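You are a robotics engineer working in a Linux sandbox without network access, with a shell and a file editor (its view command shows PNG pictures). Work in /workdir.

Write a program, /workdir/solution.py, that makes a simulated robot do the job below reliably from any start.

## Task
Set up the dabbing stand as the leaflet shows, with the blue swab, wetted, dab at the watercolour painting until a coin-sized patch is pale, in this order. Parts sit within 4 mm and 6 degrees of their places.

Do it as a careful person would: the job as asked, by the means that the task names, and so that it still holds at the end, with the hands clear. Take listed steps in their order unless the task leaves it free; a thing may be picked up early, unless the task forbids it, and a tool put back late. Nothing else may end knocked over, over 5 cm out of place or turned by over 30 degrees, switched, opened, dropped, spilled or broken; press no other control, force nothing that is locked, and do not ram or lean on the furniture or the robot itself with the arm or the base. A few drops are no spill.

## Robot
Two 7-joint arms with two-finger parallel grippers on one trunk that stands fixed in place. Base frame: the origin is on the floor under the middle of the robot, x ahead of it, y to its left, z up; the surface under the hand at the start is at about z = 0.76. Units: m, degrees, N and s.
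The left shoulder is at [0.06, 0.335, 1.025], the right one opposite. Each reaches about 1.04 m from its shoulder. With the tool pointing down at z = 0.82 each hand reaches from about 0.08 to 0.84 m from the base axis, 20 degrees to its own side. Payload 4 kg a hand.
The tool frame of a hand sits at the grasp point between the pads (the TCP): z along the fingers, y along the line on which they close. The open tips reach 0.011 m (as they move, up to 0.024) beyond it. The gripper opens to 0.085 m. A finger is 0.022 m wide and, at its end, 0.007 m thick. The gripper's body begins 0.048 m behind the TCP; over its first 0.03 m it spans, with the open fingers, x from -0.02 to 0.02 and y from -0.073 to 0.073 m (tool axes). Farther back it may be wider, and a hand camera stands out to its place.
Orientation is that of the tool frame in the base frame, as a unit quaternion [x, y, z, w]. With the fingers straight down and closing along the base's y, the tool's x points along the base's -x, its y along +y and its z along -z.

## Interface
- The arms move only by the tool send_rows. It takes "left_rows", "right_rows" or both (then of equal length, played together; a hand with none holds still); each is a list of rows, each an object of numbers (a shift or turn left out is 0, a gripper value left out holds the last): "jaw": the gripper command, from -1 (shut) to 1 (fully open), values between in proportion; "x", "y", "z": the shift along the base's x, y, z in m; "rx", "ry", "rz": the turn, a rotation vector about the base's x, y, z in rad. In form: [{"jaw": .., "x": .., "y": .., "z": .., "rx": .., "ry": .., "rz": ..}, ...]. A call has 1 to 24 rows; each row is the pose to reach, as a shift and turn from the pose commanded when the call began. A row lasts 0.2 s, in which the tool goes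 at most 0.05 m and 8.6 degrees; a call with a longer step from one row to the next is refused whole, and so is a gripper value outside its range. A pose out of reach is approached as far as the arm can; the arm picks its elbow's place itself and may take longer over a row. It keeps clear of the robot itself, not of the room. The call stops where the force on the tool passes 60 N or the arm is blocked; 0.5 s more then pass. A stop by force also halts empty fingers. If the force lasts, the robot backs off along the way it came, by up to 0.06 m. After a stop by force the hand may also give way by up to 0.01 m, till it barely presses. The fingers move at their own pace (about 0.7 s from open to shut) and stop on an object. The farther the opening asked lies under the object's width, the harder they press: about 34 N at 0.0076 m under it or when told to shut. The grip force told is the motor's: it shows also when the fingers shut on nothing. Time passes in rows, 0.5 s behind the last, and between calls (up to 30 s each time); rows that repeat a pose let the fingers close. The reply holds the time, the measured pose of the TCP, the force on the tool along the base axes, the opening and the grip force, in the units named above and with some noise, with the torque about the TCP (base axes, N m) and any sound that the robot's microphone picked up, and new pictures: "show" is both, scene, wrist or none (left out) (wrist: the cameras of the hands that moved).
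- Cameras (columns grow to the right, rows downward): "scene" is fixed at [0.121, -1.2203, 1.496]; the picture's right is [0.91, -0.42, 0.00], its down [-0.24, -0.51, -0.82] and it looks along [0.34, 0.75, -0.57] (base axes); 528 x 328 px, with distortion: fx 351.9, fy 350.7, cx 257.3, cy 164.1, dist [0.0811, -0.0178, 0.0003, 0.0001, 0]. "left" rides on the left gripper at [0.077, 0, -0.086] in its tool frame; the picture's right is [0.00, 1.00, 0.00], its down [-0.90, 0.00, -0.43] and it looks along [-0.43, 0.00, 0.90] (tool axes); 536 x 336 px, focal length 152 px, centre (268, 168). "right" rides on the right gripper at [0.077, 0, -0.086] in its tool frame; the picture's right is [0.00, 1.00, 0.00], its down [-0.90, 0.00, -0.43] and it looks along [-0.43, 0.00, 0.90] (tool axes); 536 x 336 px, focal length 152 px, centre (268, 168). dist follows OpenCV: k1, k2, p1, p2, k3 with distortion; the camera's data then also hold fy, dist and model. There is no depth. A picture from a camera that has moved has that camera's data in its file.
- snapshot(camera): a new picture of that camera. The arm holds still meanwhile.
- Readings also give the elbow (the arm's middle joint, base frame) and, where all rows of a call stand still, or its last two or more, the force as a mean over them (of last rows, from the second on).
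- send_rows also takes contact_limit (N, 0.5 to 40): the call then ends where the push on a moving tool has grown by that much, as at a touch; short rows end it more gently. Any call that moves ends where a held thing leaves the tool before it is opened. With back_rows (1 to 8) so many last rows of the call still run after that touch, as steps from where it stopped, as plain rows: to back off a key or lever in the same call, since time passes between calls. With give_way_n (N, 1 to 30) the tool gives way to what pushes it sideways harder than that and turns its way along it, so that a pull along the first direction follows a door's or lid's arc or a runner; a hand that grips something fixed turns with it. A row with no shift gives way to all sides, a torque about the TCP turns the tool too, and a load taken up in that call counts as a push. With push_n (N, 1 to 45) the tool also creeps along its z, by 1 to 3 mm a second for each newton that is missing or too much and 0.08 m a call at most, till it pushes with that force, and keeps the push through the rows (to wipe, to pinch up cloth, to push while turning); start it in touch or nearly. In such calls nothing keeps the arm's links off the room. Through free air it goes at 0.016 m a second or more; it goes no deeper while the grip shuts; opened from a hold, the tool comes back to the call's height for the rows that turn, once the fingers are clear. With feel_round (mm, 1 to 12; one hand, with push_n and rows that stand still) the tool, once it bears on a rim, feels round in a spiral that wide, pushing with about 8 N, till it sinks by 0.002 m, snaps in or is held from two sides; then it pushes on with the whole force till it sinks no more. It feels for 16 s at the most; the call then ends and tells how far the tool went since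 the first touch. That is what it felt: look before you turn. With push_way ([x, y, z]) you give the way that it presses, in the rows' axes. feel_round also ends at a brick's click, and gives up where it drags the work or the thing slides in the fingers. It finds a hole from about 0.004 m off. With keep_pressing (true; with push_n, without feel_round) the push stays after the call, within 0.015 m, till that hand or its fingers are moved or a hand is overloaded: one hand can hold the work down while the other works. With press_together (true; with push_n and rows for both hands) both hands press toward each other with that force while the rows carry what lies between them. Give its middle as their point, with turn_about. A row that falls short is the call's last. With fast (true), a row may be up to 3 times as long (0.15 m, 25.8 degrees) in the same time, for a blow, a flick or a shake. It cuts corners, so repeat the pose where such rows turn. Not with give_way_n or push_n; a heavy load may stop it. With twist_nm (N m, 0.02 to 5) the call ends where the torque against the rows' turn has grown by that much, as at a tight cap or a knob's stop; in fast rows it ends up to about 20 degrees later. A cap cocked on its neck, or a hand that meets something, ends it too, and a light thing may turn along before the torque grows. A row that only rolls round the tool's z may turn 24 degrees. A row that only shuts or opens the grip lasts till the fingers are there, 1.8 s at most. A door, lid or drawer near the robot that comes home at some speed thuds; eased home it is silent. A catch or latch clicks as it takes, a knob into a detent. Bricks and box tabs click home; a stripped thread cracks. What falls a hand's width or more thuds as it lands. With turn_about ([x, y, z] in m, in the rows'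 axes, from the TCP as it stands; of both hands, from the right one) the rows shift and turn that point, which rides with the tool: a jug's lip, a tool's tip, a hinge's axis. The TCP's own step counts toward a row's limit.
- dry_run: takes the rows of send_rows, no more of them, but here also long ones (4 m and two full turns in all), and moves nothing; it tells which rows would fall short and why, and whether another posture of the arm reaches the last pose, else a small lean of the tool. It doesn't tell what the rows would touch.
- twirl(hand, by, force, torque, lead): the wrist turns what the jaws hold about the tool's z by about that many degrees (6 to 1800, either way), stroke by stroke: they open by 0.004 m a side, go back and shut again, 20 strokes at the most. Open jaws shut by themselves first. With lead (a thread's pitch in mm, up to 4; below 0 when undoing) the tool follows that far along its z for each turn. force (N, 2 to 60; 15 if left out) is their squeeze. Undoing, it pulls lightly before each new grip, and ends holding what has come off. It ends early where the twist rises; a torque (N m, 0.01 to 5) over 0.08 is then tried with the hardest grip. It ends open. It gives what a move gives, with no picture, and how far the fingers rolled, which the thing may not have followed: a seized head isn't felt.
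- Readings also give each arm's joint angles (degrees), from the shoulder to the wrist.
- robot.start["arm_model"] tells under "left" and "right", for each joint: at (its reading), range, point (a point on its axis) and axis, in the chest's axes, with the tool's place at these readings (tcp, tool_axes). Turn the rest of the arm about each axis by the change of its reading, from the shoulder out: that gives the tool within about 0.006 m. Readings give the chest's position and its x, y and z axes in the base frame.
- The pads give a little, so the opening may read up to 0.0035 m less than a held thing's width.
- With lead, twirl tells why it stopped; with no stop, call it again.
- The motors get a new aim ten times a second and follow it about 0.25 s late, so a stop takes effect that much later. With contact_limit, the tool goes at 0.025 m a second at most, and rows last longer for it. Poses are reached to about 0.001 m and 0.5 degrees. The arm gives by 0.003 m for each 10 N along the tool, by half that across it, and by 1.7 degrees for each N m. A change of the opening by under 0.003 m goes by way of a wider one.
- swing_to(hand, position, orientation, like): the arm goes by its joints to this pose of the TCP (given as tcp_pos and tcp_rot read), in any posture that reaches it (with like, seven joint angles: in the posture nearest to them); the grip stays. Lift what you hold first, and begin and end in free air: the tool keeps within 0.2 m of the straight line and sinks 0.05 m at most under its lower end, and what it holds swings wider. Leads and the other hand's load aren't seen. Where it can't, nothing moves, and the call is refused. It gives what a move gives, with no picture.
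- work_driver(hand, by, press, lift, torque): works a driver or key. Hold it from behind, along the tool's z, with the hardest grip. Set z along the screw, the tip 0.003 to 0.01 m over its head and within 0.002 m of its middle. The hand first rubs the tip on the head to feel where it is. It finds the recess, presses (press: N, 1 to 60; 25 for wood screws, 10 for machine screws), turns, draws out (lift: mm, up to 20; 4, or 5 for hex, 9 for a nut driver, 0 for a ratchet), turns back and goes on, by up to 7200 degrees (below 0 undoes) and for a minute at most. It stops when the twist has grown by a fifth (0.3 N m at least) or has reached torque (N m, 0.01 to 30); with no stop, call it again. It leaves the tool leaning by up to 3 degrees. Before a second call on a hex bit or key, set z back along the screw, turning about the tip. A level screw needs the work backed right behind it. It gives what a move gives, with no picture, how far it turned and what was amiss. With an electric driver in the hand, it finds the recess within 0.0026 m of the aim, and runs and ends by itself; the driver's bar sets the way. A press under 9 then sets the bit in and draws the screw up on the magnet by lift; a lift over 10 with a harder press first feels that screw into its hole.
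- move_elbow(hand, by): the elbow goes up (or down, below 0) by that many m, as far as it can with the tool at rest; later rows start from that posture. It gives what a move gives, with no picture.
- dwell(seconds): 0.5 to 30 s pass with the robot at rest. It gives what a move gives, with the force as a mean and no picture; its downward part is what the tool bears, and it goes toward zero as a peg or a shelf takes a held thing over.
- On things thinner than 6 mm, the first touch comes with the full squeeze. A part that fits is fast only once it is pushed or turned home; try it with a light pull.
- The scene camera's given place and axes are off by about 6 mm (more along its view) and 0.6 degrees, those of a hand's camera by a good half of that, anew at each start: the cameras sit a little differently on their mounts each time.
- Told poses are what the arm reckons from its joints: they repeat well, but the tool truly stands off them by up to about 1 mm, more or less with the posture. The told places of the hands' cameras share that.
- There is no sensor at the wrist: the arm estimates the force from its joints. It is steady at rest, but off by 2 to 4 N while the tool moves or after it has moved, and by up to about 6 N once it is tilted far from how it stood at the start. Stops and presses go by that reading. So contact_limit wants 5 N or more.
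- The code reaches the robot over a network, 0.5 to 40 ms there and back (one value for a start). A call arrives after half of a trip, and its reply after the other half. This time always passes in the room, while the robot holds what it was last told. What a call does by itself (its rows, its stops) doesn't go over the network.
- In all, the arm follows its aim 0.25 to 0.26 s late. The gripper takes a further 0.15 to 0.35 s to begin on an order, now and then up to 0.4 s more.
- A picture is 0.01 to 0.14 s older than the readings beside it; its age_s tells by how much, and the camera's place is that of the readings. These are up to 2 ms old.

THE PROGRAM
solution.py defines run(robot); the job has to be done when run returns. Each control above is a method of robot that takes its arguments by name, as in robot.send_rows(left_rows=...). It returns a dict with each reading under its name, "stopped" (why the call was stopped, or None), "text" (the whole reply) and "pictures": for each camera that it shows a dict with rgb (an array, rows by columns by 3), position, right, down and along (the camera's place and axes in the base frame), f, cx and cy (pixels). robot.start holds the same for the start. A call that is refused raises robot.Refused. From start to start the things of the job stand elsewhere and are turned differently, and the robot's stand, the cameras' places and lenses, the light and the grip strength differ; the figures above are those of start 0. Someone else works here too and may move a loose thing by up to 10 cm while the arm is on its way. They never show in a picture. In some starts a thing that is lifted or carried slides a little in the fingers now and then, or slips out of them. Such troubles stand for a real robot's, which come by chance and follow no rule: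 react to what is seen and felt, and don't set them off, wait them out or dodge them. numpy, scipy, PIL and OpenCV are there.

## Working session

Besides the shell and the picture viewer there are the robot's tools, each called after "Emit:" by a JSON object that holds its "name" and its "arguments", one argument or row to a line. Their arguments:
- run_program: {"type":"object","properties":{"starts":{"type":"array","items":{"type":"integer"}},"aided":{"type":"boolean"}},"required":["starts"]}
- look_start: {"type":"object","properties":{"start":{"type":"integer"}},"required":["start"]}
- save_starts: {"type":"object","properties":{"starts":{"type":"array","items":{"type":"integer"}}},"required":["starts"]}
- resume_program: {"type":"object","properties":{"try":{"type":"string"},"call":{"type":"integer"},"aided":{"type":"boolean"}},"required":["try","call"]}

Start 0 reads:
clock: 0.0
left_tcp_pos: [0.4397, 0.1335, 1.065]
left_tcp_rot: [0.0, 1.0, 0.0, 0.0]
left_contact_force: [0.0, 0.0, 0.0]
left_ft_torque: [0.0, 0.0, 0.0]
left_grip_width: 0.0851
left_grasp_force: 0.1
left_joint angles: [0.1, 20.5, -39.3, 82.6, 13.0, 81.4, 140.5]
left_elbow: [0.204, 0.337, 1.4199]
right_tcp_pos: [0.4969, -0.2203, 1.0188]
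right_tcp_rot: [0.0, 1.0, 0.0, 0.0]
right_contact_force: [0.0, 0.0, 0.0]
right_ft_torque: [0.0, 0.0, 0.0]
right_grip_width: 0.0851
right_grasp_force: 0.0
right_joint angles: [-22.2, 32.5, -60.4, 84.5, 28.3, 79.5, 140.5]
right_elbow: [0.2611, -0.422, 1.3828]
chest position: [-0.0001, -0.0001, 1.0246]
chest axes: [[1.0, 0.0, 0.0], [0.0, 1.0, 0.0], [0.0, 0.0, 1.0]]
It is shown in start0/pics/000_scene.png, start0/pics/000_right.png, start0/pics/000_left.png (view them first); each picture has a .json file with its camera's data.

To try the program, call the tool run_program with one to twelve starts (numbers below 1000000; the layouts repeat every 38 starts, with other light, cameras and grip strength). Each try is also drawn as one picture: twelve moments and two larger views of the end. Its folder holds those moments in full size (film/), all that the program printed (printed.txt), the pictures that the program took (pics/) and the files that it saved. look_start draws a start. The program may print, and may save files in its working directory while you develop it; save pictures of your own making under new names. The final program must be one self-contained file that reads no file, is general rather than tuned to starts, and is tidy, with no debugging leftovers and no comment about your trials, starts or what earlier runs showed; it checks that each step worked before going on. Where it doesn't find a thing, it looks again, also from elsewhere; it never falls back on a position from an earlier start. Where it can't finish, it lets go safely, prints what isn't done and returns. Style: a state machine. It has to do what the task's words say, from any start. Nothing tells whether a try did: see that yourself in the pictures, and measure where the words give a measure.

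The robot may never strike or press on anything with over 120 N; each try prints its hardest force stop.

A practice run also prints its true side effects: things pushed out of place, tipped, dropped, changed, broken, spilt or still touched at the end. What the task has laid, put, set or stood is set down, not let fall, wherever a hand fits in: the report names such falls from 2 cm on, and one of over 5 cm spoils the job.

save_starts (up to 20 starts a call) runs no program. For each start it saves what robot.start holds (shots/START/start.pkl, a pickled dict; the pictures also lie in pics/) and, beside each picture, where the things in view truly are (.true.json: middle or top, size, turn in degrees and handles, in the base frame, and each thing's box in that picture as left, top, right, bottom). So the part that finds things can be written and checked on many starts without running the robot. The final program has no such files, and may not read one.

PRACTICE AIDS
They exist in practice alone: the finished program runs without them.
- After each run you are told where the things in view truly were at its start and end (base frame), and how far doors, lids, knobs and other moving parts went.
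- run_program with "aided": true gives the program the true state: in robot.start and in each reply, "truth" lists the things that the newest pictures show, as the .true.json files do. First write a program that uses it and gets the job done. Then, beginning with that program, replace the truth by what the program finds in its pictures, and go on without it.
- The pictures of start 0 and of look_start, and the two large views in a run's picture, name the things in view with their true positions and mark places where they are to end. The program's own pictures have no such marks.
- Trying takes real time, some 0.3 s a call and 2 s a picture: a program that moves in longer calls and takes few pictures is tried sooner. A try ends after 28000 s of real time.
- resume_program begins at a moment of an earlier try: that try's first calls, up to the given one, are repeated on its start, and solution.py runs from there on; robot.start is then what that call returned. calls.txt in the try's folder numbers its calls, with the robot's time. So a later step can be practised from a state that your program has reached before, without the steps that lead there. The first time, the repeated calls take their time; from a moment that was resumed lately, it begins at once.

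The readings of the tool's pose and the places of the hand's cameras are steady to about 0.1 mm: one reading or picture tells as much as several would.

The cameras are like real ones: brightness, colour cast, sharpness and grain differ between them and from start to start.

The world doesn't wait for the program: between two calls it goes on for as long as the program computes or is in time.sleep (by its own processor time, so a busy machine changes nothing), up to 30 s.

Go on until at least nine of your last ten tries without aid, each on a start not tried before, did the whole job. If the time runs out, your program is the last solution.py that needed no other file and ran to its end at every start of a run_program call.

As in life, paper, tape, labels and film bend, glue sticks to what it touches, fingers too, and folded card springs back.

```bash
cd /workdir; ls -laR . | head -50; cat start0/pics/*.json; nproc; free -g; python3 -V; pip list 2>/dev/null
```

```text
.:
total 16
drwxr-xr-x  4 agent agent 4096 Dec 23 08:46 .
drwxr-xr-x 22 root  root  4096 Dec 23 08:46 ..
drwxr-xr-x  2 agent agent 4096 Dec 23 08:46 pics
drwxr-xr-x  3 agent agent 4096 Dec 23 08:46 start0

./pics:
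total 8
drwxr-xr-x 2 agent agent 4096 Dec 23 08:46 .
drwxr-xr-x 4 agent agent 4096 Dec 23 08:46 ..

./start0:
total 12
drwxr-xr-x 3 agent agent 4096 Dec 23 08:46 .
drwxr-xr-x 4 agent agent 4096 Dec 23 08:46 ..
drwxr-xr-x 2 agent agent 4096 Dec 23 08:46 pics

./start0/pics:
total 864
drwxr-xr-x 2 agent agent   4096 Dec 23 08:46 .
drwxr-xr-x 3 agent agent   4096 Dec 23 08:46 ..
-rw-r--r-- 1 agent agent    196 Jan  1  1970 000_left.json
-rw-r--r-- 1 agent agent 295025 Jan  1  1970 000_left.png
-rw-r--r-- 1 agent agent    193 Jan  1  1970 000_right.json
-rw-r--r-- 1 agent agent 272747 Jan  1  1970 000_right.png
-rw-r--r-- 1 agent agent    273 Jan  1  1970 000_scene.json
-rw-r--r-- 1 agent agent 288986 Jan  1  1970 000_scene.png
{"position": [0.3626, 0.1339, 1.1517], "right": [-0.0001, 1.0, 0.0014], "down": [0.9026, -0.0005, 0.4304], "along": [0.4304, 0.0014, -0.9026], "f": 151.5, "cx": 268.0, "cy": 168.0, "age_s": 0.069}{"position": [0.42, -0.2201, 1.1042], "right": [0.0005, 1.0, 0.002], "down": [0.9027, -0.0014, 0.4304], "along": [0.4304, 0.0015, -0.9027], "f": 151.5, "cx": 268.0, "cy": 168.0, "age_s": 0.088}{"position": [0.121, -1.2203, 1.496], "right": [0.9086, -0.4176, 0.0], "down": [-0.2364, -0.5145, -0.8243], "along": [0.3442, 0.749, -0.5662], "f": 351.9, "cx": 257.3, "cy": 164.1, "fy": 350.7, "dist": [0.0811, -0.0178, 0.0003, 0.0001, 0], "model": "radial", "age_s": 0.08}2
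               total        used        free      shared  buff/cache   available
Mem:               3           0           3           0           0           3
Swap:              0           0           0
Python 3.13.15
```

View /workdir/start0/pics/000_scene.png

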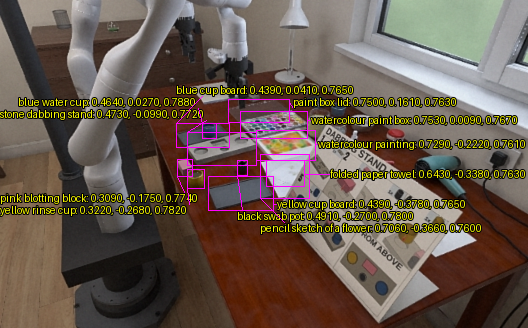

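View /workdir/start0/pics/000_right.png

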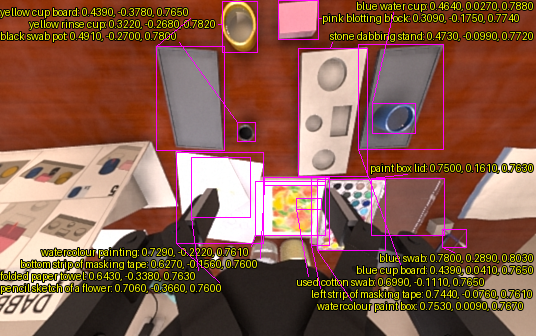

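View /workdir/start0/pics/000_left.png

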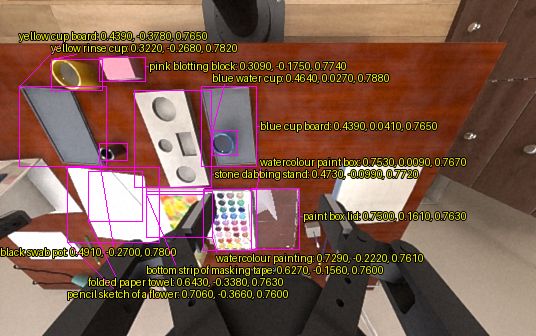

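Emit:
{"name": "save_starts", "arguments": {
  "starts": [0,1,2,3,4,5,6,7,8,9,10,11,12,13,14,15,16,17,18,19]
}}

```text
shots/0: start.pkl, pics/000_scene.true.json, pics/000_right.true.json, pics/000_left.true.json
shots/1: start.pkl, pics/000_scene.true.json, pics/000_right.true.json, pics/000_left.true.json
shots/2: start.pkl, pics/000_scene.true.json, pics/000_right.true.json, pics/000_left.true.json
shots/3: start.pkl, pics/000_scene.true.json, pics/000_right.true.json, pics/000_left.true.json
shots/4: start.pkl, pics/000_scene.true.json, pics/000_right.true.json, pics/000_left.true.json
shots/5: start.pkl, pics/000_scene.true.json, pics/000_right.true.json, pics/000_left.true.json
shots/6: start.pkl, pics/000_scene.true.json, pics/000_right.true.json, pics/000_left.true.json
shots/7: start.pkl, pics/000_scene.true.json, pics/000_right.true.json, pics/000_left.true.json
shots/8: start.pkl, pics/000_scene.true.json, pics/000_right.true.json, pics/000_left.true.json
shots/9: start.pkl, pics/000_scene.true.json, pics/000_right.true.json, pics/000_left.true.json
shots/10: start.pkl, pics/000_scene.true.json, pics/000_right.true.json, pics/000_left.true.json
shots/11: start.pkl, pics/000_scene.true.json, pics/000_right.true.json, pics/000_left.true.json
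shots/12: start.pkl, pics/000_scene.true.json, pics/000_right.true.json, pics/000_left.true.json
shots/13: start.pkl, pics/000_scene.true.json, pics/000_right.true.json, pics/000_left.true.json
shots/14: start.pkl, pics/000_scene.true.json, pics/000_right.true.json, pics/000_left.true.json
shots/15: start.pkl, pics/000_scene.true.json, pics/000_right.true.json, pics/000_left.true.json
shots/16: start.pkl, pics/000_scene.true.json, pics/000_right.true.json, pics/000_left.true.json
shots/17: start.pkl, pics/000_scene.true.json, pics/000_right.true.json, pics/000_left.true.json
shots/18: start.pkl, pics/000_scene.true.json, pics/000_right.true.json, pics/000_left.true.json
shots/19: start.pkl, pics/000_scene.true.json, pics/000_right.true.json, pics/000_left.true.json
```

```bash
cd /workdir; python3 -c "
import numpy, scipy, cv2, PIL
print(numpy.__version__, scipy.__version__, cv2.__version__, PIL.__version__)
"; python3 -c "import matplotlib; print(matplotlib.__version__)"; python3 -c "import sklearn"; python3 -c "import torch"; which gcc g++; ls /usr/share/fonts -R | head; df -h /workdir
```

```text
2.3.5 1.16.1 4.12.0 12.3.0
Filesystem      Size  Used Avail Use% Mounted on
/dev/vda        252G  1.4G   80G   2% /Traceback (most recent call last):
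  File "<string>", line 1, in <module>
    import matplotlib; print(matplotlib.__version__)
    ^^^^^^^^^^^^^^^^^
ModuleNotFoundError: No module named 'matplotlib'
Traceback (most recent call last):
  File "<string>", line 1, in <module>
    import sklearn
ModuleNotFoundError: No module named 'sklearn'
Traceback (most recent call last):
  File "<string>", line 1, in <module>
    import torch
ModuleNotFoundError: No module named 'torch'
which: no gcc in (/usr/local/sbin:/usr/local/bin:/usr/sbin:/usr/bin:/sbin:/bin)
which: no g++ in (/usr/local/sbin:/usr/local/bin:/usr/sbin:/usr/bin:/sbin:/bin)
ls: cannot access '/usr/share/fonts': No such file or directory
```

Emit:
{"name": "save_starts", "arguments": {
  "starts": [20,21,22,23,24,25,26,27,28,29,30,31,32,33,34,35,36,37]
}}

```text
shots/20: start.pkl, pics/000_scene.true.json, pics/000_right.true.json, pics/000_left.true.json
shots/21: start.pkl, pics/000_scene.true.json, pics/000_right.true.json, pics/000_left.true.json
shots/22: start.pkl, pics/000_scene.true.json, pics/000_right.true.json, pics/000_left.true.json
shots/23: start.pkl, pics/000_scene.true.json, pics/000_right.true.json, pics/000_left.true.json
shots/24: start.pkl, pics/000_scene.true.json, pics/000_right.true.json, pics/000_left.true.json
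shots/25: start.pkl, pics/000_scene.true.json, pics/000_right.true.json, pics/000_left.true.json
shots/26: start.pkl, pics/000_scene.true.json, pics/000_right.true.json, pics/000_left.true.json
shots/27: start.pkl, pics/000_scene.true.json, pics/000_right.true.json, pics/000_left.true.json
shots/28: start.pkl, pics/000_scene.true.json, pics/000_right.true.json, pics/000_left.true.json
shots/29: start.pkl, pics/000_scene.true.json, pics/000_right.true.json, pics/000_left.true.json
shots/30: start.pkl, pics/000_scene.true.json, pics/000_right.true.json, pics/000_left.true.json
shots/31: start.pkl, pics/000_scene.true.json, pics/000_right.true.json, pics/000_left.true.json
shots/32: start.pkl, pics/000_scene.true.json, pics/000_right.true.json, pics/000_left.true.json
shots/33: start.pkl, pics/000_scene.true.json, pics/000_right.true.json, pics/000_left.true.json
shots/34: start.pkl, pics/000_scene.true.json, pics/000_right.true.json, pics/000_left.true.json
shots/35: start.pkl, pics/000_scene.true.json, pics/000_right.true.json, pics/000_left.true.json
shots/36: start.pkl, pics/000_scene.true.json, pics/000_right.true.json, pics/000_left.true.json
shots/37: start.pkl, pics/000_scene.true.json, pics/000_right.true.json, pics/000_left.true.json
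```

```bash
cd /workdir; ls -R shots/0; cat shots/0/pics/000_scene.true.json; echo; cat shots/0/pics/000_right.true.json; echo; python3 -c "
import pickle
d=pickle.load(open('shots/0/start.pkl','rb'))
for k,v in d.items():
    if k=='pictures':
        for c,p in v.items(): print(c,{a:(b if a!='rgb' else b.shape) for a,b in p.items()})
    else: print(k,repr(v))
"
```

```text
shots/0:
pics
start.pkl

shots/0/pics:
000_left.json
000_left.png
000_left.true.json
000_right.json
000_right.png
000_right.true.json
000_scene.json
000_scene.png
000_scene.true.json
{"time_s": 0.0, "things": [{"name": "stone dabbing stand", "centre": [0.473, -0.099, 0.772], "size": [0.244, 0.112, 0.024], "yaw": 4.0, "tilt": 0, "foot_top_z": [0.76, 0.784], "box": [187, 132, 256, 165]}, {"name": "pink blotting block", "centre": [0.309, -0.175, 0.774], "size": [0.06, 0.036, 0.028], "yaw": 93.0, "tilt": 0, "foot_top_z": [0.76, 0.788], "box": [177, 159, 192, 176]}, {"name": "yellow rinse cup", "centre": [0.322, -0.268, 0.782], "size": [0.052, 0.052, 0.044], "yaw": 142.0, "tilt": 0, "foot_top_z": [0.76, 0.804], "box": [187, 169, 204, 188]}, {"name": "blue water cup", "centre": [0.464, 0.027, 0.788], "size": [0.052, 0.052, 0.044], "yaw": 136.0, "tilt": 0, "foot_top_z": [0.766, 0.81], "box": [202, 123, 216, 138]}, {"name": "black swab pot", "centre": [0.491, -0.27, 0.78], "size": [0.034, 0.034, 0.04], "yaw": -53.0, "tilt": 0, "foot_top_z": [0.76, 0.8], "box": [237, 160, 247, 175]}, {"name": "blue swab", "centre": [0.78, 0.289, 0.803], "size": [0.005, 0.005, 0.074], "yaw": -79.0, "tilt": 0, "foot_top_z": [0.766, 0.84]}, {"name": "watercolour painting", "centre": [0.729, -0.222, 0.761], "corners": [[0.83, -0.37, 0.76], [0.83, -0.073, 0.76], [0.627, -0.073, 0.76], [0.627, -0.37, 0.76]], "top_z": 0.763, "own_corners":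 [[0.627, -0.073, 0.76], [0.627, -0.37, 0.76], [0.83, -0.37, 0.76], [0.83, -0.073, 0.76]], "lies_open": 1.0, "box": [256, 130, 315, 160]}, {"name": "bottom strip of masking tape", "centre": [0.627, -0.156, 0.76], "corners": [[0.639, -0.245, 0.761], [0.638, -0.065, 0.76], [0.615, -0.065, 0.76], [0.615, -0.246, 0.76]], "top_z": 0.762, "own_corners": [[0.615, -0.065, 0.76], [0.615, -0.246, 0.76], [0.639, -0.245, 0.761], [0.638, -0.065, 0.76]], "lies_open": 1.0}, {"name": "yellow cup board", "centre": [0.439, -0.378, 0.765], "size": [0.11, 0.19, 0.01], "yaw": -94.0, "tilt": 0, "foot_top_z": [0.76, 0.77], "box": [208, 176, 273, 210]}, {"name": "blue cup board", "centre": [0.439, 0.041, 0.765], "size": [0.11, 0.19, 0.01], "yaw": -87.0, "tilt": 0, "foot_top_z": [0.76, 0.77], "box": [176, 123, 229, 147]}, {"name": "folded paper towel", "centre": [0.643, -0.338, 0.763], "corners": [[0.743, -0.359, 0.772], [0.685, -0.276, 0.764], [0.56, -0.323, 0.763], [0.638, -0.433, 0.761]], "top_z": 0.772, "own_corners": [[0.567, -0.391, 0.761], [0.638, -0.433, 0.761], [0.636, -0.432, 0.761], [0.566, -0.39, 0.761]], "lies_open": 0.35, "box": [266, 160, 304, 186]}, {"name": "used cotton swab", "centre": [0.699, -0.111, 0.765], "size": [0.074, 0.005, 0.005], "yaw": -62.0, "tilt": 1, "foot_top_z": [0.762, 0.768]}, {"name": "pencil sketch of a flower", "centre": [0.706, -0.366, 0.76], "corners": [[0.869, -0.279, 0.76], [0.578, -0.236, 0.76], [0.545, -0.448, 0.76], [0.83, -0.497, 0.76]], "top_z": 0.762, "own_corners": [[0.578, -0.236, 0.76], [0.545, -0.448, 0.76], [0.83, -0.497, 0.76], [0.869, -0.279, 0.76]], "lies_open": 1.0, "box": [260, 154, 309, 198]}, {"name": "left strip of masking tape", "centre": [0.744, -0.076, 0.761], "corners": [[0.867, -0.086, 0.76], [0.876, -0.063, 0.76], [0.616, -0.064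, 0.76], [0.616, -0.089, 0.76]], "top_z": 0.762, "own_corners": [[0.616, -0.064, 0.76], [0.616, -0.089, 0.76], [0.867, -0.086, 0.76], [0.876, -0.063, 0.76]], "lies_open": 1.0}, {"name": "watercolour paint box", "centre": [0.753, 0.009, 0.767], "size": [0.148, 0.264, 0.013], "yaw": -89.0, "tilt": 0, "foot_top_z": [0.76, 0.773], "box": [240, 111, 307, 138]}, {"name": "paint box lid", "centre": [0.75, 0.161, 0.763], "handles": [[0.748, 0.235, 0.767]], "moves": "turns", "axis": [-1.0, -0.02, 0.0], "pivot": [0.752, 0.084, 0.771], "now": 180.0, "shut_open": [0.0, 180.0], "box": [228, 99, 289, 122]}]}
{"time_s": 0.0, "things": [{"name": "stone dabbing stand", "centre": [0.473, -0.099, 0.772], "size": [0.244, 0.112, 0.024], "yaw": 4.0, "tilt": 0, "foot_top_z": [0.76, 0.784], "box": [298, 48, 367, 176]}, {"name": "pink blotting block", "centre": [0.309, -0.175, 0.774], "size": [0.06, 0.036, 0.028], "yaw": 93.0, "tilt": 0, "foot_top_z": [0.76, 0.788], "box": [278, 0, 318, 39]}, {"name": "yellow rinse cup", "centre": [0.322, -0.268, 0.782], "size": [0.052, 0.052, 0.044], "yaw": 142.0, "tilt": 0, "foot_top_z": [0.76, 0.804], "box": [222, 1, 257, 52]}, {"name": "blue water cup", "centre": [0.464, 0.027, 0.788], "size": [0.052, 0.052, 0.044], "yaw": 136.0, "tilt": 0, "foot_top_z": [0.766, 0.81], "box": [372, 103, 415, 133]}, {"name": "black swab pot", "centre": [0.491, -0.27, 0.78], "size": [0.034, 0.034, 0.04], "yaw": -53.0, "tilt": 0, "foot_top_z": [0.76, 0.8], "box": [237, 122, 255, 141]}, {"name": "blue swab", "centre": [0.78, 0.289, 0.803], "size": [0.005, 0.005, 0.074], "yaw": -79.0, "tilt": 0, "foot_top_z": [0.766, 0.84], "box": [442, 229, 466, 247]}, {"name": "watercolour painting", "centre": [0.729, -0.222, 0.761], "corners": [[0.83, -0.37, 0.76], [0.83, -0.073, 0.76], [0.627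, -0.073, 0.76], [0.627, -0.37, 0.76]], "top_z": 0.763, "own_corners": [[0.627, -0.073, 0.76], [0.627, -0.37, 0.76], [0.83, -0.37, 0.76], [0.83, -0.073, 0.76]], "lies_open": 1.0, "box": [255, 181, 325, 235]}, {"name": "bottom strip of masking tape", "centre": [0.627, -0.156, 0.76], "corners": [[0.639, -0.245, 0.761], [0.638, -0.065, 0.76], [0.615, -0.065, 0.76], [0.615, -0.246, 0.76]], "top_z": 0.762, "own_corners": [[0.615, -0.065, 0.76], [0.615, -0.246, 0.76], [0.639, -0.245, 0.761], [0.638, -0.065, 0.76]], "lies_open": 1.0, "box": [264, 177, 325, 185]}, {"name": "yellow cup board", "centre": [0.439, -0.378, 0.765], "size": [0.11, 0.19, 0.01], "yaw": -94.0, "tilt": 0, "foot_top_z": [0.76, 0.77], "box": [156, 46, 224, 150]}, {"name": "blue cup board", "centre": [0.439, 0.041, 0.765], "size": [0.11, 0.19, 0.01], "yaw": -87.0, "tilt": 0, "foot_top_z": [0.76, 0.77], "box": [358, 44, 443, 149]}, {"name": "folded paper towel", "centre": [0.643, -0.338, 0.763], "corners": [[0.743, -0.359, 0.772], [0.685, -0.276, 0.764], [0.56, -0.323, 0.763], [0.638, -0.433, 0.761]], "top_z": 0.772, "own_corners": [[0.567, -0.391, 0.761], [0.638, -0.433, 0.761], [0.636, -0.432, 0.761], [0.566, -0.39, 0.761]], "lies_open": 0.35, "box": [191, 157, 250, 217]}, {"name": "used cotton swab", "centre": [0.699, -0.111, 0.765], "size": [0.074, 0.005, 0.005], "yaw": -62.0, "tilt": 1, "foot_top_z": [0.762, 0.768], "box": [296, 198, 321, 209]}, {"name": "pencil sketch of a flower", "centre": [0.706, -0.366, 0.76], "corners": [[0.869, -0.279, 0.76], [0.578, -0.236, 0.76], [0.545, -0.448, 0.76], [0.83, -0.497, 0.76]], "top_z": 0.762, "own_corners": [[0.578, -0.236, 0.76], [0.545, -0.448, 0.76], [0.83, -0.497, 0.76], [0.869, -0.279, 0.76]], "lies_open": 1.0, "box": [176, 152, 263, 243]}, {"name": "left strip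 of masking tape", "centre": [0.744, -0.076, 0.761], "corners": [[0.867, -0.086, 0.76], [0.876, -0.063, 0.76], [0.616, -0.064, 0.76], [0.616, -0.089, 0.76]], "top_z": 0.762, "own_corners": [[0.616, -0.064, 0.76], [0.616, -0.089, 0.76], [0.867, -0.086, 0.76], [0.876, -0.063, 0.76]], "lies_open": 1.0, "box": [311, 177, 329, 245]}, {"name": "watercolour paint box", "centre": [0.753, 0.009, 0.767], "size": [0.148, 0.264, 0.013], "yaw": -89.0, "tilt": 0, "foot_top_z": [0.76, 0.773], "box": [317, 179, 385, 250]}, {"name": "paint box lid", "centre": [0.75, 0.161, 0.763], "handles": [[0.748, 0.235, 0.767]], "moves": "turns", "axis": [-1.0, -0.02, 0.0], "pivot": [0.752, 0.084, 0.771], "now": 180.0, "shut_open": [0.0, 180.0], "box": [371, 178, 444, 235]}]}
stopped None
text 'clock: 0.0\nleft_tcp_pos: [0.4397, 0.1335, 1.065]\nleft_tcp_rot: [0.0, 1.0, 0.0, 0.0]\nleft_contact_force: [0.0, 0.0, 0.0]\nleft_ft_torque: [0.0, 0.0, 0.0]\nleft_grip_width: 0.0851\nleft_grasp_force: 0.1\nleft_joint angles: [0.1, 20.5, -39.3, 82.6, 13.0, 81.4, 140.5]\nleft_elbow: [0.204, 0.337, 1.4199]\nright_tcp_pos: [0.4969, -0.2203, 1.0188]\nright_tcp_rot: [0.0, 1.0, 0.0, 0.0]\nright_contact_force: [0.0, 0.0, 0.0]\nright_ft_torque: [0.0, 0.0, 0.0]\nright_grip_width: 0.0851\nright_grasp_force: 0.0\nright_joint angles: [-22.2, 32.5, -60.4, 84.5, 28.3, 79.5, 140.5]\nright_elbow: [0.2611, -0.422, 1.3828]\nchest position: [-0.0001, -0.0001, 1.0246]\nchest axes: [[1.0, 0.0, 0.0], [0.0, 1.0, 0.0], [0.0, 0.0, 1.0]]'
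clock 0.0
left_tcp_pos [0.4397, 0.1335, 1.065]
left_tcp_rot [0.0, 1.0, 0.0, 0.0]
left_contact_force [0.0, 0.0, 0.0]
left_ft_torque [0.0, 0.0, 0.0]
left_grip_width 0.0851
left_grasp_force 0.1
left_joint angles [0.1, 20.5, -39.3, 82.6, 13.0, 81.4, 140.5]
left_elbow [0.204, 0.337, 1.4199]
right_tcp_pos [0.4969, -0.2203, 1.0188]
right_tcp_rot [0.0, 1.0, 0.0, 0.0]
right_contact_force [0.0, 0.0, 0.0]
right_ft_torque [0.0, 0.0, 0.0]
right_grip_width 0.0851
right_grasp_force 0.0
right_joint angles [-22.2, 32.5, -60.4, 84.5, 28.3, 79.5, 140.5]
right_elbow [0.2611, -0.422, 1.3828]
chest position [-0.0001, -0.0001, 1.0246]
chest axes [[1.0, 0.0, 0.0], [0.0, 1.0, 0.0], [0.0, 0.0, 1.0]]
scene {'position': array([ 0.121 , -1.2203,  1.496 ]), 'right': array([ 0.9086, -0.4176,  0.    ]), 'down': array([-0.2364, -0.5145, -0.8243]), 'along': array([ 0.3442,  0.749 , -0.5662]), 'f': 351.9, 'cx': 257.3, 'cy': 164.1, 'fy': 350.7, 'dist': array([ 0.0811, -0.0178,  0.0003,  0.0001,  0.    ]), 'model': 'radial', 'age_s': 0.08, 'rgb': (328, 528, 3)}
right {'position': array([ 0.42  , -0.2201,  1.1042]), 'right': array([5.e-04, 1.e+00, 2.e-03]), 'down': array([ 0.9027, -0.0014,  0.4304]), 'along': array([ 0.4304,  0.0015, -0.9027]), 'f': 151.5, 'cx': 268.0, 'cy': 168.0, 'age_s': 0.088, 'rgb': (336, 536, 3)}
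left {'position': array([0.3626, 0.1339, 1.1517]), 'right': array([-1.0e-04,  1.0e+00,  1.4e-03]), 'down': array([ 9.026e-01, -5.000e-04,  4.304e-01]), 'along': array([ 0.4304,  0.0014, -0.9026]), 'f': 151.5, 'cx': 268.0, 'cy': 168.0, 'age_s': 0.069, 'rgb': (336, 536, 3)}
arm_model {'left': {'at': [0.07, 20.55, -39.28, 82.65, 12.99, 81.38, 140.53], 'range': [[-175.0, 175.0], [-126.0, 126.0], [-175.0, 175.0], [2.0, 145.0], [-175.0, 175.0], [-117.0, 117.0], [-175.0, 175.0]], 'point': [[0.06, 0.33, -0.1284], [0.06, 0.3354, 0.0], [0.1339, 0.3417, 0.197], [0.2039, 0.3366, 0.3954], [0.3592, 0.2006, 0.3656], [0.4399, 0.1339, 0.3498], [0.4398, 0.1337, 0.1823]], 'axis': [[0.0, 0.0, -1.0], [0.0013, 1.0, 0.0], [0.351, -0.0004, 0.9364], [0.5938, 0.7733, -0.2222], [0.763, -0.6289, -0.1497], [0.636, 0.7717, 0.0], [0.0003, -0.0002, -1.0]], 'slides': [False, False, False, False, False, False, False], 'tcp': [0.4398, 0.1337, 0.0403], 'tool_axes': [[-1.0, 0.0004, -0.0002], [0.0004, 1.0, -0.0002], [0.0003, -0.0002, -1.0]]}, 'right': {'at': [-22.21, 32.45, -60.36, 84.46, 28.33, 79.46, 140.54], 'range': [[-175.0, 175.0], [-126.0, 126.0], [-175.0, 175.0], [2.0, 145.0], [-175.0, 175.0], [-117.0, 117.0], [-175.0, 175.0]], 'point': [[0.06, -0.33, -0.1284], [0.058, -0.335, 0.0], [0.1601, -0.3836, 0.1775], [0.2615, -0.4215, 0.358], [0.4166, -0.2867, 0.3229], [0.497, -0.2205, 0.3036], [0.4969, -0.2203, 0.1361]], 'axis': [[0.0, 0.0, 1.0], [0.378, 0.9258, 0.0], [-0.4968, 0.2028, -0.8438], [-0.4921, 0.7351, 0.4664], [-0.7595, -0.6243, 0.1826], [-0.635, 0.7725, -0.0001], [-0.0003, -0.0001, 1.0]], 'slides': [False, False, False, False, False, False, False], 'tcp': [0.4969, -0.2203, -0.0059], 'tool_axes': [[-1.0, 0.0006, -0.0003], [0.0006, 1.0, 0.0001], [0.0003, 0.0001, -1.0]]}}
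```

```bash
cd /workdir; mkdir -p dev v; cat > dev/u.py <<'EOF'
import pickle, json, numpy as np, cv2
from PIL import Image
def start(i): return pickle.load(open(f'/workdir/shots/{i}/start.pkl','rb'))
def truth(i):
    d={}
    for c in ('scene','right','left'):
        for t in json.load(open(f'/workdir/shots/{i}/pics/000_{c}.true.json'))['things']:
            d.setdefault(t['name'],t)
    return d
def save(name,im,s=1,interp=cv2.INTER_CUBIC):
    im=np.clip(im,0,255).astype(np.uint8)
    if s!=1: im=cv2.resize(im,None,fx=s,fy=s,interpolation=interp)
    Image.fromarray(im).save(f'/workdir/v/{name}.png')
def grid(ims,n):
    h=max(i.shape[0] for i in ims); w=max(i.shape[1] for i in ims)
    r=(len(ims)+n-1)//n
    G=np.zeros((r*h,n*w,3),np.uint8)
    for k,i in enumerate(ims):
        if i.ndim==2: i=np.dstack([i]*3)
        G[k//n*h:k//n*h+i.shape[0],k%n*w:k%n*w+i.shape[1]]=np.clip(i,0,255)
    return G
def lab(im,t):
    im=np.ascontiguousarray(np.clip(im,0,255).astype(np.uint8)); cv2.putText(im,str(t),(4,16),0,0.55,(0,0,0),3); cv2.putText(im,str(t),(4,16),0,0.55,(255,255,0),1); return im
EOF
cd dev; python3 -c "
from u import *
s=start(0)
save('a',s['pictures']['scene']['rgb'],3)
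save('b',s['pictures']['right']['rgb'],3)
save('c',grid([lab(start(i)['pictures']['scene']['rgb'],i) for i in range(1,13)],3))
"
```

```text
(no output)
```

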